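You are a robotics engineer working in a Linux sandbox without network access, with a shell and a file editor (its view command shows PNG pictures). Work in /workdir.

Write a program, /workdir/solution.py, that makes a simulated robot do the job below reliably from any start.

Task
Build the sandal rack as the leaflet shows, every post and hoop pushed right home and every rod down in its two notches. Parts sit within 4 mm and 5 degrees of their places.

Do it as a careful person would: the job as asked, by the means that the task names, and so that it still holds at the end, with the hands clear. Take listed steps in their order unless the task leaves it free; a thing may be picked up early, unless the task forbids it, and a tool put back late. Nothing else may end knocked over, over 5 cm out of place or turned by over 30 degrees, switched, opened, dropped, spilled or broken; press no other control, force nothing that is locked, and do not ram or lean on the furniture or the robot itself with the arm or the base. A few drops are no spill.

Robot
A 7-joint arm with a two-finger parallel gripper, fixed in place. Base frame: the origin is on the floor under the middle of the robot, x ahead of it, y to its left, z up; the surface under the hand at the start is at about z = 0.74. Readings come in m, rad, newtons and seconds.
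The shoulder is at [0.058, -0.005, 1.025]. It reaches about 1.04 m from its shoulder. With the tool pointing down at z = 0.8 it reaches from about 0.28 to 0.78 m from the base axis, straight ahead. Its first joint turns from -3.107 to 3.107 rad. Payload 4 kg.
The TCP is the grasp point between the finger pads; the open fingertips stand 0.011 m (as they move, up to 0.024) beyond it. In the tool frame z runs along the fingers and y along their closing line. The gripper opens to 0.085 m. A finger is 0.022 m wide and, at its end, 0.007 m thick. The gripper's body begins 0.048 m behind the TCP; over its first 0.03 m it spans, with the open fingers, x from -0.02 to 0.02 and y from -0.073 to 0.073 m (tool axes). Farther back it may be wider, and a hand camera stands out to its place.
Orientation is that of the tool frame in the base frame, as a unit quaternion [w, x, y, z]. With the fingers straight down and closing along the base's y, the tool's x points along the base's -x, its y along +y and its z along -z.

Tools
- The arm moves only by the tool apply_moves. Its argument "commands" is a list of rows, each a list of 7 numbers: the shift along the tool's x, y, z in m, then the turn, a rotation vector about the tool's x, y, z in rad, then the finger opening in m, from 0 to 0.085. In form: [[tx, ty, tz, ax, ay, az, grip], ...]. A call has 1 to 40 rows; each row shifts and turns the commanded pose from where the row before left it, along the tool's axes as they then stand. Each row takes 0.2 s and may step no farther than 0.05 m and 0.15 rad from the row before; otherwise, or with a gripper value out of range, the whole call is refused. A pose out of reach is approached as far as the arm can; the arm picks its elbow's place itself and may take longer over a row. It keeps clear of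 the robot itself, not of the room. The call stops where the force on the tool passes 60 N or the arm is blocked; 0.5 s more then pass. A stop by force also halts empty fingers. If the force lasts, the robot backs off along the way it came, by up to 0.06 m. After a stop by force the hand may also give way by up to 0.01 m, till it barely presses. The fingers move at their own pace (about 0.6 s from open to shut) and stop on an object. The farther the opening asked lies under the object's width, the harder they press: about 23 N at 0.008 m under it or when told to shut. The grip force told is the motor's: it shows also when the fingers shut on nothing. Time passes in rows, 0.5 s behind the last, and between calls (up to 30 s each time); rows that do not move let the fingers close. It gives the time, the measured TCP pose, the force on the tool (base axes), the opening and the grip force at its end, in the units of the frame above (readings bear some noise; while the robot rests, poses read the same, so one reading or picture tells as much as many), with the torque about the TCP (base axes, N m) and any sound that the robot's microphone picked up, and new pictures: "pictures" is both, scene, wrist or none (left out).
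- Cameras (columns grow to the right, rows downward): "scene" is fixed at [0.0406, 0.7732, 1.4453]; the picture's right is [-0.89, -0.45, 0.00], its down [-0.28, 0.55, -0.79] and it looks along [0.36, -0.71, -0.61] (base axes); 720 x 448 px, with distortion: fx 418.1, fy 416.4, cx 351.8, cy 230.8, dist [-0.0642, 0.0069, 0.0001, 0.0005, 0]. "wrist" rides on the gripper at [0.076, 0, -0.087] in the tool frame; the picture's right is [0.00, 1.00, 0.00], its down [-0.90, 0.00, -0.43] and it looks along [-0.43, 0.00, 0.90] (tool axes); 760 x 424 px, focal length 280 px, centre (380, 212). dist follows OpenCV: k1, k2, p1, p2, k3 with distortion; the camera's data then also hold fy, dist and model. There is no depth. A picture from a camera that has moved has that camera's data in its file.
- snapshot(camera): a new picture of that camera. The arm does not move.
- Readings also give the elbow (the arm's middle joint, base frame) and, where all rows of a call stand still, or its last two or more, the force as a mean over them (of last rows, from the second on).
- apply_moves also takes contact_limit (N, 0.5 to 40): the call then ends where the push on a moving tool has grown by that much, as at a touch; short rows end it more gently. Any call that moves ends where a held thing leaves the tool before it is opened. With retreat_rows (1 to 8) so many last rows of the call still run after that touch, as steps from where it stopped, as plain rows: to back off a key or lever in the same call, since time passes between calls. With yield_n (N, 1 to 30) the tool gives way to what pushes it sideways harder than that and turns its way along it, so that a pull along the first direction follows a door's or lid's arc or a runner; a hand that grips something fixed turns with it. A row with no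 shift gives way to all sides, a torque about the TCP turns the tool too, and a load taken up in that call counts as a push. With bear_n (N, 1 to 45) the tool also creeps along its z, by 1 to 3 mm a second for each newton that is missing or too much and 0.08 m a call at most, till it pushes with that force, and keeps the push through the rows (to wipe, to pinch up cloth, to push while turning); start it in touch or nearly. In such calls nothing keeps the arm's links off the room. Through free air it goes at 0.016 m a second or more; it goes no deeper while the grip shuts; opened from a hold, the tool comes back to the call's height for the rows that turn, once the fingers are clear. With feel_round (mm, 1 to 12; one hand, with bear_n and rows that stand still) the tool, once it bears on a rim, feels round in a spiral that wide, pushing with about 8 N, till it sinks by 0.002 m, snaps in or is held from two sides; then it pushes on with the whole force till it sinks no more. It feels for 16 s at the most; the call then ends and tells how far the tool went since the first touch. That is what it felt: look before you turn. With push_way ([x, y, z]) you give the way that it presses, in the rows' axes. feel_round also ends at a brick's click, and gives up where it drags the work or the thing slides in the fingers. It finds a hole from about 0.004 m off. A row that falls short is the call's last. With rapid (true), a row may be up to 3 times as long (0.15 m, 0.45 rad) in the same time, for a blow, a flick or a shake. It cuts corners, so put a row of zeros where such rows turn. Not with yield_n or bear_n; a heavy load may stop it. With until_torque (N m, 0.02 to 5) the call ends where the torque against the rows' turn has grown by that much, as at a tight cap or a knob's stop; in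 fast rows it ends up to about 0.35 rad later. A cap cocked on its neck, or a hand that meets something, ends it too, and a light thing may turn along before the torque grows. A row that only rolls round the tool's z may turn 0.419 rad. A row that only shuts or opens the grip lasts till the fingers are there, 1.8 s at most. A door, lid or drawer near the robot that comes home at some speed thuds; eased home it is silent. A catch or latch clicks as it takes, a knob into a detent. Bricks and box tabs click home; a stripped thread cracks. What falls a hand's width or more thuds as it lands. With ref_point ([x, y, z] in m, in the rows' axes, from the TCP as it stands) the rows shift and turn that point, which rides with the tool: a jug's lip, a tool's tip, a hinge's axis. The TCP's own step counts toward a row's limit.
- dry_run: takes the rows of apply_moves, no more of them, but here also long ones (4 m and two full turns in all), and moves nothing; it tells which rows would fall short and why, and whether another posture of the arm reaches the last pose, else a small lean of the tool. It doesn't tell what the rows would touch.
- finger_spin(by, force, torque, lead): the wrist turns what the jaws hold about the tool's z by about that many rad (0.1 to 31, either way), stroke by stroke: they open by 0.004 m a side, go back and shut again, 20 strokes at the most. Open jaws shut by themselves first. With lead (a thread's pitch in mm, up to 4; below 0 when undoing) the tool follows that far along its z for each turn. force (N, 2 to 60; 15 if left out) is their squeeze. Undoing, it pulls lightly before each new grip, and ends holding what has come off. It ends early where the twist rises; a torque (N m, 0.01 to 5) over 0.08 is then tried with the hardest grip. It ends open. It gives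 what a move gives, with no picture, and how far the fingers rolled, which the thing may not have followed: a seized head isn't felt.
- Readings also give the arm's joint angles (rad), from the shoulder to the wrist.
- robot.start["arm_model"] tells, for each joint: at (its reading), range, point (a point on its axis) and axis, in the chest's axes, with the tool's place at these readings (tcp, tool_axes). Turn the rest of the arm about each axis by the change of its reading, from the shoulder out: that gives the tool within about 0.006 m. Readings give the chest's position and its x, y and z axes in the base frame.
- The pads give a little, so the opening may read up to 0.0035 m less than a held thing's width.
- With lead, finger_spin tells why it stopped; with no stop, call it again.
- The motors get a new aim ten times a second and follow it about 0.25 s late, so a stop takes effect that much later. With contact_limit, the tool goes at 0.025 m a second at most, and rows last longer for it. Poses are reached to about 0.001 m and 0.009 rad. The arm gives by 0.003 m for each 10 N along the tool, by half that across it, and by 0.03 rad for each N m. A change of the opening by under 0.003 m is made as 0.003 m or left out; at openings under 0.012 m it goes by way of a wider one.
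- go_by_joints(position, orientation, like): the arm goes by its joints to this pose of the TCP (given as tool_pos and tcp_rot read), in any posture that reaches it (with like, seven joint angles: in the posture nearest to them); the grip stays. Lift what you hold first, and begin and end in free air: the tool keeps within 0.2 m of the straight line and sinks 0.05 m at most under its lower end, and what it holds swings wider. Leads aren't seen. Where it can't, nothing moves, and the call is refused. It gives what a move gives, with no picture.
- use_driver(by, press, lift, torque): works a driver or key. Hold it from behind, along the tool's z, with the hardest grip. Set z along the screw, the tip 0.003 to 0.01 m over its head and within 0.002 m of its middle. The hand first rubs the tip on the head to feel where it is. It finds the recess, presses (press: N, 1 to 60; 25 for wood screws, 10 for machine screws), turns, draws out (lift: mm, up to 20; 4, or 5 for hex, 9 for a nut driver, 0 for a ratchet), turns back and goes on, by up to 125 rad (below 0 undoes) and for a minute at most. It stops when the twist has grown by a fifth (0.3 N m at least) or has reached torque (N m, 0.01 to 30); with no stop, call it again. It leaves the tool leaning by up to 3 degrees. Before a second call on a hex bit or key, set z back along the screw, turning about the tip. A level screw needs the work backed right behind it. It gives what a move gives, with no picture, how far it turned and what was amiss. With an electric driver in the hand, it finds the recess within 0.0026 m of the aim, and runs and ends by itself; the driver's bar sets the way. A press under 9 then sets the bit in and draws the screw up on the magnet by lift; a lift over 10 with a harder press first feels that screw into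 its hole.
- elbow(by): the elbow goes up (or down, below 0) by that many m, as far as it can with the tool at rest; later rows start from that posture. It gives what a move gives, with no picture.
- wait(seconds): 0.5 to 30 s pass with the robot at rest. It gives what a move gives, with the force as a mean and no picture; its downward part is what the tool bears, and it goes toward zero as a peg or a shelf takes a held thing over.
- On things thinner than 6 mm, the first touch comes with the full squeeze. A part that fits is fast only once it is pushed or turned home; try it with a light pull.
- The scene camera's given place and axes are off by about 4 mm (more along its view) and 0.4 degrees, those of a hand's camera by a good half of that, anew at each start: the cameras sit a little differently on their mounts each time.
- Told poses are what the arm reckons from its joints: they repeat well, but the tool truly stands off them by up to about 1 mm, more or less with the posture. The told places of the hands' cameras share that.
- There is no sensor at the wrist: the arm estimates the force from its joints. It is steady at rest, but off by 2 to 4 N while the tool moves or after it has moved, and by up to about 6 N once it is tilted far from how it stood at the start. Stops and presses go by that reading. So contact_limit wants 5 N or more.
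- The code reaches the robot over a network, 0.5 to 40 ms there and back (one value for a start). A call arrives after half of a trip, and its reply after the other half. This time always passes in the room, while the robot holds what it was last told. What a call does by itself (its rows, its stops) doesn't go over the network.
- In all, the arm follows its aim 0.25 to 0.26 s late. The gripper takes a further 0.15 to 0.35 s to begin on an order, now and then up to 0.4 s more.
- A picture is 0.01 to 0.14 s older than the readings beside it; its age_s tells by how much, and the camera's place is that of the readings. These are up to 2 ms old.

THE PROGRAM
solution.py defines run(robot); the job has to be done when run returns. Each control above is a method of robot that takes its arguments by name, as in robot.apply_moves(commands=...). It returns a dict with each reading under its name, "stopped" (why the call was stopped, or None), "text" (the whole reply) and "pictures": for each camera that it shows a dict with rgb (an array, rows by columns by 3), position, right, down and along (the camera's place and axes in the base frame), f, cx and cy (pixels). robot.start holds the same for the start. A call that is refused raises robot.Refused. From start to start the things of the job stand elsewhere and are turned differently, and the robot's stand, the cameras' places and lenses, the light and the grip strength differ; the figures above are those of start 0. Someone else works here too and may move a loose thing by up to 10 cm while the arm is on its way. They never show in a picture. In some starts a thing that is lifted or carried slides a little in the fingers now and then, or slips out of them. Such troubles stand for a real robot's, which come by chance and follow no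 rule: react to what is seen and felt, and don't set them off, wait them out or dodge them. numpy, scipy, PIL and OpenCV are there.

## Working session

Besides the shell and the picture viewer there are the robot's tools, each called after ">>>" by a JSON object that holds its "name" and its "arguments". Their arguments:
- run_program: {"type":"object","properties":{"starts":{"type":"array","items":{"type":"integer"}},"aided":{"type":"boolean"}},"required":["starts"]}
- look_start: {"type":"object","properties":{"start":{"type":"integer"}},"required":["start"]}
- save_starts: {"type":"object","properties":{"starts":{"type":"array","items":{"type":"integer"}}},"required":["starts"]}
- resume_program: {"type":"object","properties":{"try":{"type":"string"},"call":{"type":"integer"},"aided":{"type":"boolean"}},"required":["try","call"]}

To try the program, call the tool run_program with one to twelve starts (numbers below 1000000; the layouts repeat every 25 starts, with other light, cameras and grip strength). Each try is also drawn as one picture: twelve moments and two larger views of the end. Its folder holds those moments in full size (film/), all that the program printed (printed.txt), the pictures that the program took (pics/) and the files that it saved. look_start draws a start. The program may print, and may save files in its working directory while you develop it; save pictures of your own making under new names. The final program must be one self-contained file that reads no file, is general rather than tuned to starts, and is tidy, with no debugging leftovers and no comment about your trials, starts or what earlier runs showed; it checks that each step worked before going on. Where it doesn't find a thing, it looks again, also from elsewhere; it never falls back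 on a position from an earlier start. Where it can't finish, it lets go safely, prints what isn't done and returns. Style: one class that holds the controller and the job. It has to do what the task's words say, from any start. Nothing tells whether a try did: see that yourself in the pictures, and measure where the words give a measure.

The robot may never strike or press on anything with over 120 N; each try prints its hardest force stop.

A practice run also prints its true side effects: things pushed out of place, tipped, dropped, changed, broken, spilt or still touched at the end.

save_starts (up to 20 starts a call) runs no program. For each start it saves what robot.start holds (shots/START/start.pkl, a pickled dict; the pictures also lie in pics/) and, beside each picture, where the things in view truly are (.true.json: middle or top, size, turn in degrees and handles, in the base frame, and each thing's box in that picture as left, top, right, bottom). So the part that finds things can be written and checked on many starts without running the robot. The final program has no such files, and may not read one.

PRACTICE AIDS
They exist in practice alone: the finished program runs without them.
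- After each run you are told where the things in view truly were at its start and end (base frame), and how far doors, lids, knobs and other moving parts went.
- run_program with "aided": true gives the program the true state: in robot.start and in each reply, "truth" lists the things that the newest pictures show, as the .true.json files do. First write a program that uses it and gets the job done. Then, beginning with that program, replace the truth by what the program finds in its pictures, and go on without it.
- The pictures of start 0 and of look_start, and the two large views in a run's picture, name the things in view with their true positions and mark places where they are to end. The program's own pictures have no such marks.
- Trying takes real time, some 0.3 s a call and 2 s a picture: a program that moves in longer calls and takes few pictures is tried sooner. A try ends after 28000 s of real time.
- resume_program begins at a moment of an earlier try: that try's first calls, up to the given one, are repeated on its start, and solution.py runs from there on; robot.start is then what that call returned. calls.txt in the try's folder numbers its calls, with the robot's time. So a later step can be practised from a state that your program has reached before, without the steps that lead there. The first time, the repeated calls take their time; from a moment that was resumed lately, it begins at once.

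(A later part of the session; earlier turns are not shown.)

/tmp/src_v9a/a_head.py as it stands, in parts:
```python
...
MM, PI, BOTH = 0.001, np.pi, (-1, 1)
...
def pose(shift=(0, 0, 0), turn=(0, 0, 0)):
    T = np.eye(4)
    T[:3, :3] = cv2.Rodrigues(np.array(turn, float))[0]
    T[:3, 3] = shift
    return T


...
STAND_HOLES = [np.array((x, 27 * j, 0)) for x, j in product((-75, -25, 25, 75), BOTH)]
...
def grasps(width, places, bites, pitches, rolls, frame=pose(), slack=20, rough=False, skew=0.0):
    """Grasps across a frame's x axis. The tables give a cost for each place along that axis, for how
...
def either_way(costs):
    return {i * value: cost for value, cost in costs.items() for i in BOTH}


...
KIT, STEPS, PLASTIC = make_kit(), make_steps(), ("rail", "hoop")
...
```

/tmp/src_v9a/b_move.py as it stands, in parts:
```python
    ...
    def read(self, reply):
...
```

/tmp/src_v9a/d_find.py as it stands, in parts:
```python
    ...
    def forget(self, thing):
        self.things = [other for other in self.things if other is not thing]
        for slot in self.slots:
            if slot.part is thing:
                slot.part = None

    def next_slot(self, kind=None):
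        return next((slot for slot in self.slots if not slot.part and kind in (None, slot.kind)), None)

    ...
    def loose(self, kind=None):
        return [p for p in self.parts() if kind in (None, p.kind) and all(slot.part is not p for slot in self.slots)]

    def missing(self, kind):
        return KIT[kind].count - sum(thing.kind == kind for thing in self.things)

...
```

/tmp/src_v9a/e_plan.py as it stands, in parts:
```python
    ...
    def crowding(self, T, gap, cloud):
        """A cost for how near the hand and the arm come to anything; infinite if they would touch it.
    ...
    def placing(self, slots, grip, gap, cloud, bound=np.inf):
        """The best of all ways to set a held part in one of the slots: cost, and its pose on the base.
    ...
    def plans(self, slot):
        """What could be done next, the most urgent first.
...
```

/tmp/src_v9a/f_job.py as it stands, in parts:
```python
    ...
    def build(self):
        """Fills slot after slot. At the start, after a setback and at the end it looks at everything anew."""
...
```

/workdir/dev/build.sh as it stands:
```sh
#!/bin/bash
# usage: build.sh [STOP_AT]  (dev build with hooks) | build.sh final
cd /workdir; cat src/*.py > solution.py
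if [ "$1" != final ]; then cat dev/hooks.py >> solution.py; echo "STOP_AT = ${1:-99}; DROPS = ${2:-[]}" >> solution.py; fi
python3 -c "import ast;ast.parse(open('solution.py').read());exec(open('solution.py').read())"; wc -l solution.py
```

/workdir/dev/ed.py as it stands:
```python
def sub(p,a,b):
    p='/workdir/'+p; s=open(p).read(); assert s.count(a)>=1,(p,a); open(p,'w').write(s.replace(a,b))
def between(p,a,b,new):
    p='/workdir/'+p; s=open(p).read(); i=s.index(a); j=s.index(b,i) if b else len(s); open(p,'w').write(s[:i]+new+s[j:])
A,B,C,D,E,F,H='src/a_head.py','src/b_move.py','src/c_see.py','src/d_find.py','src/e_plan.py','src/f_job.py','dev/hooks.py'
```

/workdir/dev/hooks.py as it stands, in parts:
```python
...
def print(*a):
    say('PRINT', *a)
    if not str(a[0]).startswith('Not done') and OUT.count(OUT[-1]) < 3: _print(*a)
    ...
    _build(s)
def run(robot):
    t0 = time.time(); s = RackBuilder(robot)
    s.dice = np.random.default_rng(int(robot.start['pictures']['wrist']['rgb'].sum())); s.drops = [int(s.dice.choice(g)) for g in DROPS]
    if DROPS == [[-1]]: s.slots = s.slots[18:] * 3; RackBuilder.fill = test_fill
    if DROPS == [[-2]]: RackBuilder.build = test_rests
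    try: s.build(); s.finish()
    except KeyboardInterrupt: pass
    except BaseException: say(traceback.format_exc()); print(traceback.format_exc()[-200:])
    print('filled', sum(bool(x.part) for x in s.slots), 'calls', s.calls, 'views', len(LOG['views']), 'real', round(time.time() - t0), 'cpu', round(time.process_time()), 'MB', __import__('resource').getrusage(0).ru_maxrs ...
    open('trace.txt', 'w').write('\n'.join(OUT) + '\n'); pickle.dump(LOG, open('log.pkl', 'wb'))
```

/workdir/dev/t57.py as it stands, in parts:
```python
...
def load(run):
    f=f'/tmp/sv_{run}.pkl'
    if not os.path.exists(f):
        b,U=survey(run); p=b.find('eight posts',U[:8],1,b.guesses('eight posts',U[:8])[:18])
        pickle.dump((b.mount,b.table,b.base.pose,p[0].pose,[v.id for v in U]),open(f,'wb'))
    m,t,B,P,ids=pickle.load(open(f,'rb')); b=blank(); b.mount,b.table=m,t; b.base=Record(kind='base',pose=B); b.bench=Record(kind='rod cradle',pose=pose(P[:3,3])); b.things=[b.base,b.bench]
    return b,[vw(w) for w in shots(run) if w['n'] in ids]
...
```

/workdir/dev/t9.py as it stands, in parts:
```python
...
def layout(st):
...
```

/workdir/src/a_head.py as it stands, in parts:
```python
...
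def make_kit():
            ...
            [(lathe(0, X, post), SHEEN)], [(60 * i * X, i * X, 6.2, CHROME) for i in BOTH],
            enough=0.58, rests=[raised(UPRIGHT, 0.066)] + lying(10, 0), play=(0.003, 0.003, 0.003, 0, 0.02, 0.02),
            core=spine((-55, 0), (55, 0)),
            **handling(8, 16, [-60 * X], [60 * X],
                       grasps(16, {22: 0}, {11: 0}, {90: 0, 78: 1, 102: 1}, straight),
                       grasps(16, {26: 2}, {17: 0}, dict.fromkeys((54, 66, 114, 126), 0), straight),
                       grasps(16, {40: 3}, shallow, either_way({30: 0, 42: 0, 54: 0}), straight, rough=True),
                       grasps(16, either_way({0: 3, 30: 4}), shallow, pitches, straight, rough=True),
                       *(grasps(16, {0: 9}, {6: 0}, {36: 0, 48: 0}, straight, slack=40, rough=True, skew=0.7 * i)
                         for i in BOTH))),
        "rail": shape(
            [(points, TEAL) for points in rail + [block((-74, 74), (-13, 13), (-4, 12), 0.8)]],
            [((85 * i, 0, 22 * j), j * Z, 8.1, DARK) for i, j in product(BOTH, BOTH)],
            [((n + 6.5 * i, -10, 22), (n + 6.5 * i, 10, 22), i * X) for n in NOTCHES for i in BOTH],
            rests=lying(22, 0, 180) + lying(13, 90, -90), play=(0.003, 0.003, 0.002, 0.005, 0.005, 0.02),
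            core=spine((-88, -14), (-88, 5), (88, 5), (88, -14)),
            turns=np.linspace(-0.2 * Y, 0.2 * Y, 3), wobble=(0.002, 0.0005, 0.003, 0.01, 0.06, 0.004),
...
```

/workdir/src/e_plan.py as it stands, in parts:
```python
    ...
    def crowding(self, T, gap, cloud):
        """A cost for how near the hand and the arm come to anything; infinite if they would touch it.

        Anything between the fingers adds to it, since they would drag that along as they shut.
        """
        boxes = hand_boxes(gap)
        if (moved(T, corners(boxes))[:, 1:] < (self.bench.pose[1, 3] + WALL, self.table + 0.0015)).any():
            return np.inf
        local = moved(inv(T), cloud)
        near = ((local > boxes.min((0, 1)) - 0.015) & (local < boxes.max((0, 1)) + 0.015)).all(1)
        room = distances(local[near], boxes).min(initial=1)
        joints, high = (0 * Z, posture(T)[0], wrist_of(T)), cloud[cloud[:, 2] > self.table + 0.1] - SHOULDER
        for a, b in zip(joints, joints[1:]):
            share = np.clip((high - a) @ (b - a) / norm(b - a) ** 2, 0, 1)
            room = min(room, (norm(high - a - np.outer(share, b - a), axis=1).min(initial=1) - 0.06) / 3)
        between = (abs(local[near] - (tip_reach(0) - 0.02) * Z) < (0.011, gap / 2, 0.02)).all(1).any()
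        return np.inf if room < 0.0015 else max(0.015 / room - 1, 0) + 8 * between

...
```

>>> {"name": "run_program", "arguments": {"starts": [7009,7012,7006,7007], "aided": true}}

```text
start 7009: the program ran to its end; ended at 1297 s after 379 calls; force stops 0; side effects: none; picture: runs/034_start7009/film.png
truly, at the start (base frame, m): rack base middle [0.484, -0.128, 0.755], turned -90.0 degrees; short post middle [0.283, -0.445, 0.806], turned -90.0 degrees; short post middle [0.283, -0.495, 0.806], turned -90.0 degrees; short post middle [0.283, -0.545, 0.806], turned -90.0 degrees; short post middle [0.283, -0.595, 0.806], turned -90.0 degrees; side rail middle [0.581, -0.379, 0.762], turned -81.0 degrees; side rail middle [0.585, -0.445, 0.762], turned -89.0 degrees; shelf rod middle [0.268, 0.29, 0.758], turned -90.0 degrees; shelf rod middle [0.225, 0.257, 0.749], turned -91.0 degrees; shelf rod middle [0.358, 0.29, 0.758], turned -90.0 degrees; short post middle [0.337, -0.495, 0.806], turned -90.0 degrees; short post middle [0.337, -0.545, 0.806], turned -90.0 degrees; short post middle [0.337, -0.595, 0.806], turned -90.0 degrees; side rail middle [0.565, -0.551, 0.762], turned -75.0 degrees; side rail middle [0.465, -0.673, 0.762], turned 115.0 degrees; shelf rod middle [0.403, 0.29, 0.758], turned -90.0 degrees
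truly, at the end (base frame, m): rack base middle [0.484, -0.129, 0.755], turned -90.0 degrees; short post middle [0.4, 0.032, 0.929], turned -28.0 degrees; short post middle [0.398, -0.289, 0.929], turned -45.0 degrees; short post middle [0.568, -0.289, 0.805], turned -68.0 degrees; short post middle [0.57, 0.031, 0.805], turned -78.0 degrees; side rail middle [0.483, -0.289, 0.867], turned -90.0 degrees; side rail middle [0.485, 0.031, 0.867], turned -90.0 degrees; shelf rod middle [0.485, -0.13, 0.884], turned 90.0 degrees; shelf rod middle [0.435, -0.129, 1.008], turned 90.0 degrees; shelf rod middle [0.484, -0.129, 1.008], turned 90.0 degrees; short post middle [0.57, 0.031, 0.929], turned -68.0 degrees; short post middle [0.568, -0.289, 0.929], turned -68.0 degrees; short post middle [0.398, -0.288, 0.805], turned -46.0 degrees; short post middle [0.4, 0.032, 0.805], turned -22.0 degrees; side rail middle [0.483, -0.289, 0.991], turned -90.0 degrees; side rail middle [0.485, 0.031, 0.991], turned -90.0 degrees
The rack is built.
filled 20 calls 379 views 187 real 1656 cpu 232 MB 231 po0.3/0.7 po0.3/0.3 po0.3/1.1 po0.5/-0.2 ra0.8/0.3 ra0.8/0.0 ro1.1/1.1 ro1.8/-0.1 ro2.3/-0.3 po1.0/-0.1 po0.2/0.7 po0.3/0.6 po0.3/-0.1 ra0.4/0.3 ra0.1/0.1 ro2.3/0.1 ro0.3/-0.4 ro0.7/-1.4 ho0.4/-0.4 ho1.4/1.0

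start 7012: the program ran to its end; ended at 1611 s after 432 calls; force stops 0; side effects: none; picture: runs/034_start7012/film.png
truly, at the start (base frame, m): rack base middle [0.472, -0.082, 0.755], turned 177.0 degrees; short post middle [0.333, -0.395, 0.806], turned -90.0 degrees; short post middle [0.333, -0.445, 0.806], turned -90.0 degrees; short post middle [0.333, -0.495, 0.806], turned -90.0 degrees; short post middle [0.333, -0.545, 0.806], turned -90.0 degrees; side rail middle [0.427, -0.336, 0.762], turned -93.0 degrees; side rail middle [0.645, -0.533, 0.762], turned -87.0 degrees; shelf rod middle [0.266, 0.323, 0.749], turned -94.0 degrees; shelf rod middle [0.364, 0.34, 0.758], turned -90.0 degrees; shelf rod middle [0.409, 0.34, 0.758], turned -90.0 degrees; short post middle [0.387, -0.395, 0.806], turned -90.0 degrees; short post middle [0.387, -0.445, 0.806], turned -90.0 degrees; short post middle [0.387, -0.495, 0.806], turned -90.0 degrees; short post middle [0.387, -0.545, 0.806], turned -90.0 degrees; side rail middle [0.601, -0.433, 0.762], turned -116.0 degrees; side rail middle [0.712, -0.617, 0.762], turned 81.0 degrees
truly, at the end (base frame, m): rack base middle [0.472, -0.083, 0.755], turned 177.0 degrees; short post middle [0.636, -0.006, 0.805], turned -48.0 degrees; short post middle [0.316, 0.009, 0.805], turned -48.0 degrees; short post middle [0.636, -0.006, 0.929], turned -70.0 degrees; side rail middle [0.312, -0.076, 0.867], turned 177.0 degrees; side rail middle [0.632, -0.091, 0.991], turned 177.0 degrees; shelf rod middle [0.474, -0.033, 0.884], turned 177.0 degrees; shelf rod middle [0.472, -0.083, 0.884], turned 177.0 degrees; shelf rod middle [0.469, -0.134, 0.884], turned 177.0 degrees; short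 post middle [0.628, -0.175, 0.805], turned -26.0 degrees; short post middle [0.308, -0.16, 0.805], turned -25.0 degrees; short post middle [0.628, -0.176, 0.929], turned -43.0 degrees; side rail middle [0.632, -0.091, 0.867], turned 177.0 degrees; shelf rod middle [0.472, -0.084, 1.008], turned 177.0 degrees; shelf rod middle [0.474, -0.033, 1.008], turned 177.0 degrees; shelf rod middle [0.47, -0.133, 1.008], turned 177.0 degrees
Setback: a rail is not where it was.
Setback: a rod slipped out of the fingers.
The rack is built.
filled 20 calls 432 views 223 real 2159 cpu 472 MB 351 po0.3/0.6 po0.4/1.1 po0.4/0.3 po0.1/0.3 ra0.3/-0.0 ra0.3/0.1 ro0.6/-0.6 ro0.2/0.6 ro0.9/0.3 po1.1/1.0 po1.1/0.5 po0.9/0.8 po0.6/0.3 ra0.2/-0.5 ra0.6/-0.0 ro1.2/-0.8 ro0.9/-0.7 ro1.3/-0.4 ho0.9/0.0 ho1.3/0.5

start 7006: the program ran to its end; ended at 1187 s after 367 calls; force stops 0; side effects: none; picture: runs/034_start7006/film.png
truly, at the start (base frame, m): rack base middle [0.505, -0.081, 0.755], turned -101.0 degrees; short post middle [0.333, -0.395, 0.806], turned -90.0 degrees; short post middle [0.333, -0.445, 0.806], turned -90.0 degrees; short post middle [0.333, -0.495, 0.806], turned -90.0 degrees; short post middle [0.333, -0.545, 0.806], turned -90.0 degrees; side rail middle [0.755, -0.566, 0.762], turned -114.0 degrees; side rail middle [0.558, -0.427, 0.762], turned 84.0 degrees; shelf rod middle [0.268, 0.261, 0.749], turned -89.0 degrees; shelf rod middle [0.363, 0.34, 0.758], turned -90.0 degrees; shelf rod middle [0.408, 0.34, 0.758], turned -90.0 degrees; short post middle [0.387, -0.395, 0.806], turned -90.0 degrees; short post middle [0.387, -0.445, 0.806], turned -90.0 degrees; short post middle [0.387, -0.495, 0.806], turned -90.0 degrees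; short post middle [0.387, -0.545, 0.806], turned -90.0 degrees; side rail middle [0.537, -0.507, 0.762], turned -84.0 degrees; side rail middle [0.399, -0.615, 0.762], turned 78.0 degrees
truly, at the end (base frame, m): rack base middle [0.504, -0.081, 0.755], turned -101.0 degrees; short post middle [0.451, 0.092, 0.929], turned -34.0 degrees; short post middle [0.557, -0.254, 0.929], turned -79.0 degrees; short post middle [0.451, 0.092, 0.805], turned 12.0 degrees; short post middle [0.556, -0.254, 0.805], turned -78.0 degrees; side rail middle [0.535, 0.076, 0.991], turned -101.0 degrees; side rail middle [0.473, -0.238, 0.867], turned 79.0 degrees; shelf rod middle [0.455, -0.07, 1.008], turned 79.0 degrees; shelf rod middle [0.553, -0.091, 0.884], turned -101.0 degrees; shelf rod middle [0.504, -0.079, 0.884], turned -101.0 degrees; short post middle [0.618, 0.06, 0.929], turned -56.0 degrees; short post middle [0.39, -0.221, 0.929], turned -56.0 degrees; short post middle [0.618, 0.06, 0.805], turned -34.0 degrees; short post middle [0.389, -0.221, 0.805], turned -56.0 degrees; side rail middle [0.535, 0.076, 0.867], turned -101.0 degrees; side rail middle [0.473, -0.238, 0.991], turned 79.0 degrees
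The rack is built.
filled 20 calls 367 views 180 real 1584 cpu 230 MB 225 po0.5/-0.1 po0.7/0.3 po1.0/-0.7 po0.4/-0.5 ra1.1/0.2 ra0.9/-0.5 ro1.4/2.4 ro2.3/1.1 ro0.7/4.0 po0.6/-0.8 po0.9/0.6 po0.7/-0.8 po0.7/0.7 ra1.4/0.2 ra1.5/-0.1 ro0.4/2.1 ro2.2/1.8 ro0.9/1.1 ho0.7/0.7 ho1.8/1.1

start 7007: the program ran to its end; ended at 1510 s after 367 calls; force stops 0; side effects: none; picture: runs/034_start7007/film.png
truly, at the start (base frame, m): rack base middle [0.474, 0.02, 0.755], turned 1.0 degrees; short post middle [0.333, -0.345, 0.806], turned -90.0 degrees; short post middle [0.333, -0.395, 0.806], turned -90.0 degrees; short post middle [0.333, -0.445, 0.806], turned -90.0 degrees; short post middle [0.333, -0.495, 0.806], turned -90.0 degrees; side rail middle [0.422, -0.138, 0.762], turned 89.0 degrees; side rail middle [0.541, -0.344, 0.762], turned -69.0 degrees; shelf rod middle [0.278, 0.352, 0.749], turned -84.0 degrees; shelf rod middle [0.352, 0.39, 0.758], turned -96.0 degrees; shelf rod middle [0.409, 0.39, 0.758], turned -90.0 degrees; short post middle [0.387, -0.345, 0.806], turned -90.0 degrees; short post middle [0.387, -0.395, 0.806], turned -90.0 degrees; short post middle [0.387, -0.445, 0.806], turned -90.0 degrees; short post middle [0.387, -0.495, 0.806], turned -90.0 degrees; side rail middle [0.568, -0.451, 0.762], turned -96.0 degrees; side rail middle [0.635, -0.581, 0.762], turned -74.0 degrees
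truly, at the end (base frame, m): rack base middle [0.474, 0.052, 0.755], turned 2.0 degrees; short post middle [0.333, -0.345, 0.806], turned -90.0 degrees; short post middle [0.508, 0.157, 0.753], turned -88.0 degrees; short post middle [0.317, -0.038, 0.929], turned -41.0 degrees; short post middle [0.311, 0.132, 0.805], turned 24.0 degrees; side rail middle [0.314, 0.047, 0.867], turned -178.0 degrees; side rail middle [0.634, 0.057, 0.867], turned 2.0 degrees; shelf rod middle [0.473, 0.052, 0.884], turned -178.0 degrees; shelf rod middle [0.363, 0.39, 0.758], turned -90.0 degrees; shelf rod middle [0.473, 0.102, 0.884], turned -178.0 degrees; short post middle [0.387, -0.345, 0.806], turned -90.0 degrees; short post middle [0.637, -0.028, 0.805], turned -43.0 degrees; short post middle [0.631, 0.142, 0.805], turned -66.0 degrees; short post middle [0.317, -0.038, 0.805], turned -73.0 degrees; side rail middle [0.568, -0.451, 0.762], turned -96.0 degrees; side rail middle [0.635, -0.581, 0.762], turned -74.0 degrees
Setback: a post slipped out of the fingers.
Setback: a post slipped out of the fingers.
Setback: the fingers did not get round a post.
Setback: the fingers did not get round a post.
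filled 9 calls 367 views 197 real 3534 cpu 2037 MB 353 po1.2/-2.6 po0.3/-0.6 po0.6/-0.4 po0.3/0.1 ra0.6/-1.5 ra0.2/-1.6 ro2.3/-1.1 ro0.1/1.2 ro1.2/-0.3 po0.8/-0.3
```

```bash
cd /workdir; grep -E "^SLOT|PRINT|  plan|noplan|laid|SOUND|STOP|SHORT|find post|probe.*stop|TRUE rack" runs/034_start7007/trace.txt | sed -n '/SLOT 9/,$p' | grep -v "Not done" | cut -c1-175 | uniq -c | cut -c6- | head -70
```

```text
 1 SLOT 9 post call 174 view 88 t 579.0
 1     plan [ 332.7 -444.6  805.5] g 0   0.016 cost 0.0 tilt 0 [0.  0.9 0.2]
 1     probe 187 12 left [ 1.9 -0.4  6. ] z 975.4 F [-1.2, 0.6, 1.6] stop gap 0.016
 1     TRUE rack base [0.474, 0.02, 0.755] 1.0 0 [0.74, 0.771]
 1 SLOT 10 post call 190 view 95 t 623.6
 1     plan [ 333.2 -394.8  805.5] g 0   0.016 cost 0.0 tilt 1 [0.  0.8 0.6]
 1     SOUND 197 ['heard: thud']
 1     STOP 197 stopped in row 21: the held thing left the tool; the commanded pose is now the measured one [-0.1  0.3  0.1  1.2 -0.   1.7 -0.2] [0.5057, -0.0625, 1.1368] [-0.9, 
 1 PRINT Setback: a post slipped out of the fingers.
 1   find post 1 [[406, -49, 756, 0.71, 109.0]] views 98
 1 SLOT 10 post call 213 view 110 t 709.6
 1     noplan [[406.0, -49.0, 756.0]]
 1     plan [406.1 -48.5 755.8] g 4.6 RELAY  0.016 cost 13.9 tilt 43 [-0.   1.4 -0. ]
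 1     plan [474.9 -29.8 885.6] g 0 RELAY  0.012 cost 14.4 tilt 0 [-0.   0.9 -0.1]
 1     probe 224 5 left [-0.3  0.5 13.3] z 767.2 F [-1.5, -0.8, 0.5] stop gap 0.0115
 1   laid [363.5 389.9 757.5] [0.01, -0.0, 1.0] [([0.363, 0.39, 0.758], 11)]
 1 SLOT 6 rod call 235 view 119 t 825.0
 1     plan [406.1 -48.5 755.8] g 4.6 RELAY  0.016 cost 15.2 tilt 43 [-0.   1.5 -0. ]
 1     SOUND 241 ['heard: thud']
 1     STOP 241 stopped in row 20: the held thing left the tool; the commanded pose is now the measured one [-0.4  0.6  0.1  0.9 -0.3  2.   1. ] [0.4924, -0.1271, 1.1062] [-0.3, 
 1 PRINT Setback: a post slipped out of the fingers.
 1   find post 2 [[333, -345, 807, 0.76, 315.0], [519, 127, 751, 0.72, 115.0]] views 122
 1 SLOT 6 rod call 258 view 134 t 922.6
 1     plan [519.4 126.9 751.5] g 9 RELAY  0.016 cost 29.0 tilt 36 [-0.2  1.6 -0.2]
 1 PRINT Setback: a post slipped out of the fingers.
 1   find post 1 [[511, 130, 753, 0.79, 257.0]] views 137
 1 SLOT 6 rod call 283 view 149 t 1051.0
 1     plan [511.3 129.6 752.9] g 9 RELAY  0.016 cost 27.2 tilt 36 [-0.2  1.6 -0.3]
 1 PRINT Setback: the fingers did not get round a post.
 1 SLOT 6 rod call 300 view 159 t 1138.0
 1     plan [508.5 138.1 753.8] g 9 RELAY  0.016 cost 30.2 tilt 35 [-1.3  0.6 -0.6]
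 1 PRINT Setback: the fingers did not get round a post.
 1 SLOT 6 rod call 317 view 169 t 1226.8
 1     plan [515.6 144.6 750.7] g 9 RELAY  0.016 cost 38.2 tilt 35 [-1.2  0.6 -0.6]
 1 PRINT Setback: the fingers did not get round a post.
 1 SLOT 6 rod call 334 view 179 t 1317.0
 1     plan [515.9 148.4 753.7] g 9 RELAY  0.016 cost 35.8 tilt 36 [-0.1  1.7 -0.2]
 1 PRINT Setback: a post slipped out of the fingers.
 1   find post 2 [[513, 156, 750, 0.75, 109.0], [387, -345, 807, 0.72, 331.0]] views 182
 1 SLOT 6 rod call 360 view 194 t 1443.9
 1     plan [512.8 155.9 749.9] g 9 RELAY  0.016 cost 33.1 tilt 36 [-0.2  1.6 -0.2]
 1 PRINT Setback: a post slipped out of the fingers.
 1 PRINT filled 9 calls 367 views 197 real 3534 cpu 2037 MB 353 po1.2/-2.6 po0.3/-0.6 po0.6/-0.4 po0.3/0.1 ra0.6/-1.5 ra0.2/-1.6 ro2.3/-1.1 ro0.1/1.2 ro1.2/-0.3 po0.8/-0.3
```

View /workdir/runs/034_start7007/film.png

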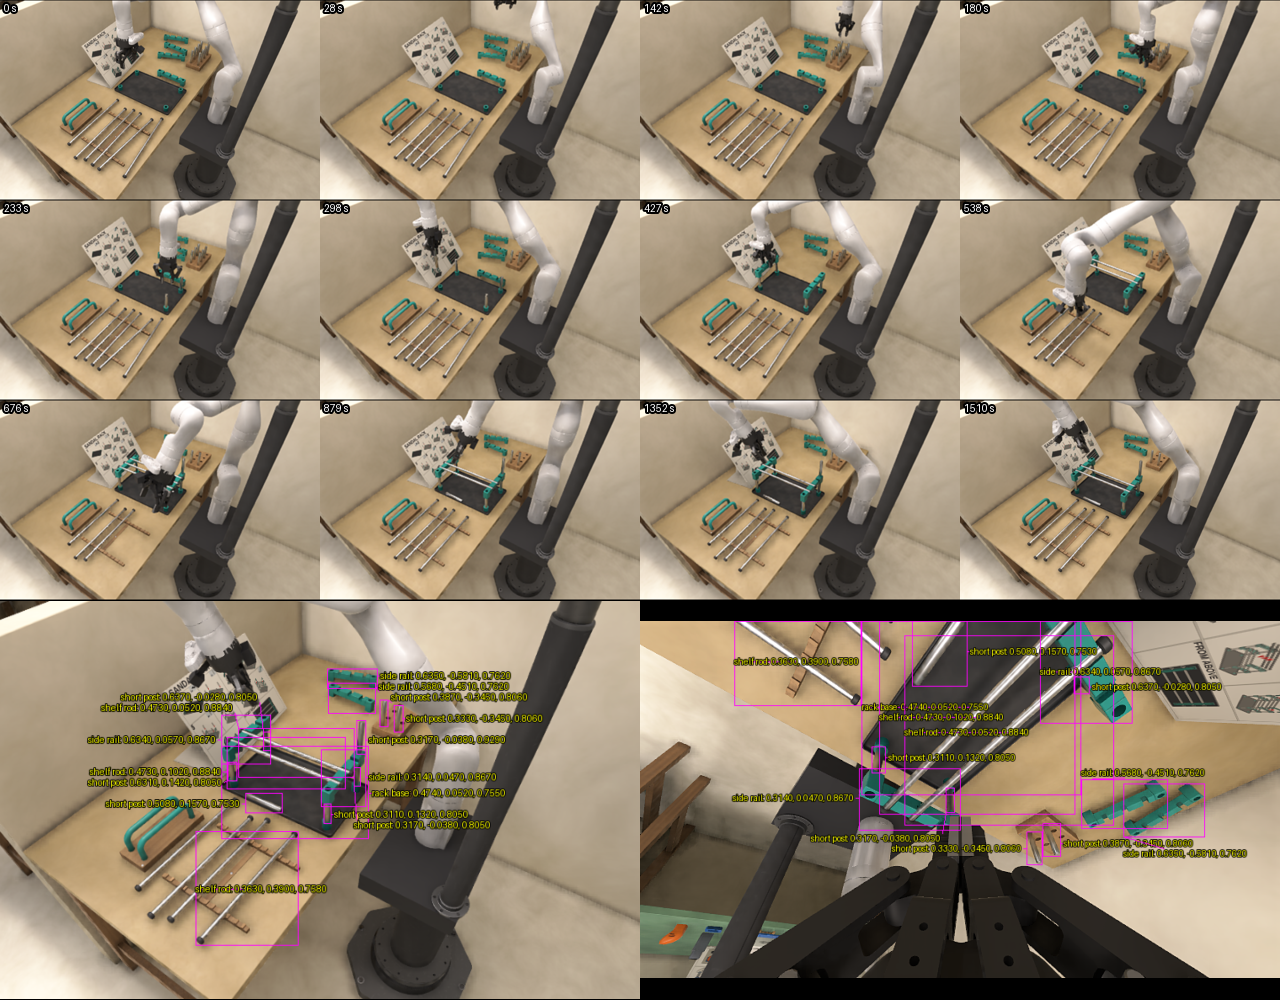

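```bash
cd /workdir/dev; export OMP_NUM_THREADS=1
cat > tt.py <<'EOF'
from ed import *
sub(H,'def run(robot):','''def restore(s, run, view):
    f = [f for f in pickle.load(open(f'/workdir/runs/{run}/log.pkl', 'rb'))['fits'] if max(f['views']) <= view][-1]
    s.mount, s.table, s.rounds = f['mount'], f['table'], 3
    s.things = [Record(kind=k, pose=T, views=[], failures=0) for k, T, _ in f['things']]
    one = {t.kind: t for t in s.things}; s.base, s.bench, s.leaflet = one['base'], one['rod cradle'], one.get('leaflet')
    s.in_stand = [one['post stand'].pose @ pose(MM * c) @ KIT['post'].rests[0] for c in STAND_HOLES]
    for slot in s.slots:
        for p in s.loose(slot.kind):
            if norm((p.pose - s.base.pose @ slot.place)[:3, 3]) < 0.006: slot.part = p
    for k in ('post', 'rail', 'rod', 'hoop'):
        if s.missing(k): s.lost_at[k].append(s.tool[:3, 3])
def run(robot):''')
sub(H,"    if DROPS == [[-1]]:","    if RESUME: restore(s, *RESUME)\n    if DROPS == [[-1]]:")
sub('dev/build.sh','DROPS = ${2:-[]}"','DROPS = ${2:-[]}; RESUME = ${3:-None}"')
sub(A,'''                       *(grasps(16, {0: 9}, {6: 0}''','''                       grasps(16, {0: 3}, {2: 2, 0.5: 3, -1: 4, -2.5: 5, -4: 7}, either_way({0: 0, 15: 3}), straight,
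                              rough=True),
                       *(grasps(16, {0: 9}, {6: 0}''')
sub(E,'+ 8 * between','+ 30 * between')
EOF
python3 tt.py; cat > t63.py <<'EOF'
from t9 import *
import cProfile,pstats
src=open('hooks.py').read(); exec(src[src.index('def restore'):src.index('def run(robot)')])
b=layout(7); b.tool=np.eye(4); restore(b,'034_start7007',134)
p=min(b.loose('post'),key=lambda p:p.pose[2,3]); print((inv(b.base.pose)@p.pose)[:3]*(1,1,1,1e3))
def go():
    for it in range(4):
        t=time.time(); q=next(filter(None,b.plans(b.next_slot())),None)
        print(q.part.kind,round(q.cost,1),q.grasp.cost,q.tool[:3,3]*1e3,b.crowding(q.tool,q.grasp.opening,q.cloud),round(time.time()-t),'s',flush=True)
        if not q.spots or q.part is p: break
        b.forget(q.part); b.things.append(q.part); q.part.pose=b.base.pose@b.placing(q.spots,q.grasp.grip,q.grasp.opening,q.cloud)[1]
cProfile.run('go()','/tmp/prof'); pstats.Stats('/tmp/prof').sort_stats('cumtime').print_stats(12)
EOF
timeout 570 python3 t63.py | cut -c1-150
```

```text
[[  1.     0.03  -0.01  46.22]
 [ -0.03   1.     0.   106.01]
 [  0.01  -0.     1.     9.85]]
post 51.0 9 [530.14 135.83 771.6 ] 34.37848084271869 375 s
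Fri Jan  1 14:13:16 2027    /tmp/prof

         370518788 function calls (370518784 primitive calls) in 375.066 seconds

   Ordered by: cumulative time
   List reduced from 176 to 12 due to restriction <12>

   ncalls  tottime  percall  cumtime  percall filename:lineno(function)
        1    0.000    0.000  375.066  375.066 {built-in method builtins.exec}
        1    0.000    0.000  375.065  375.065 <string>:1(<module>)
        1    0.000    0.000  375.065  375.065 /workdir/dev/t63.py:6(go)
      3/2    0.000    0.000  375.061  187.531 {built-in method builtins.next}
        2    0.000    0.000  375.061  187.531 <string>:1132(plans)
        1    0.186    0.186  375.061  375.061 <string>:1104(plan)
      243    3.010    0.012  374.555    1.541 <string>:1065(plan_grasp)
     3007   49.885    0.017  326.021    0.108 <string>:1026(placing)
  5893216   45.748    0.000  218.960    0.000 <string>:989(strain)
   350651    8.334    0.000   78.002    0.000 <string>:114(posture)
```

```bash
cd /workdir; ls; ls src dev | head -120; wc -l src/*; cat dev/build.sh
```

```text
dev
pics
runs
shots
solution.py
src
start0
dev:
base.py
build.sh
cal0.npy
ed.py
ev.py
hooks.py
leaf0.pkl
leaf1.pkl
lg.py
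mont.py
off.py
pk.py
slides.py
survey_collect.py
sv.py
t1.py
t10.py
t11.py
t12.py
t13.py
t14.py
t15.py
t16.py
t17.py
t18.py
t19.py
t2.py
t20.py
t21.py
t22.py
t23.py
t24.py
t25.py
t26.py
t27.py
t28.py
t29.py
t3.py
t30.py
t31.py
t32.py
t33.py
t34.py
t35.py
t36.py
t37.py
t38.py
t39.py
t4.py
t40.py
t41.py
t42.py
t43.py
t43r.py
t44.py
t45.py
t46.py
t47.py
t48.py
t49.py
t5.py
t50.py
t51.py
t52.py
t53.py
t54.py
t55.py
t56.py
t57.py
t58.py
t59.py
t6.py
t60.py
t61.py
t62.py
t63.py
t7.py
t8.py
t9.py
top.py
tr.sh
tt.py
v1.py
x_pull.py

src:
a_head.py
b_move.py
c_see.py
d_find.py
e_plan.py
f_job.py
z_tail.py
  357 src/a_head.py
  128 src/b_move.py
  215 src/c_see.py
  274 src/d_find.py
  173 src/e_plan.py
  303 src/f_job.py
    8 src/z_tail.py
 1458 total
#!/bin/bash
# usage: build.sh [STOP_AT]  (dev build with hooks) | build.sh final
cd /workdir; cat src/*.py > solution.py
if [ "$1" != final ]; then cat dev/hooks.py >> solution.py; echo "STOP_AT = ${1:-99}; DROPS = ${2:-[]}; RESUME = ${3:-None}" >> solution.py; fi
python3 -c "import ast;ast.parse(open('solution.py').read());exec(open('solution.py').read())"; wc -l solution.py
```

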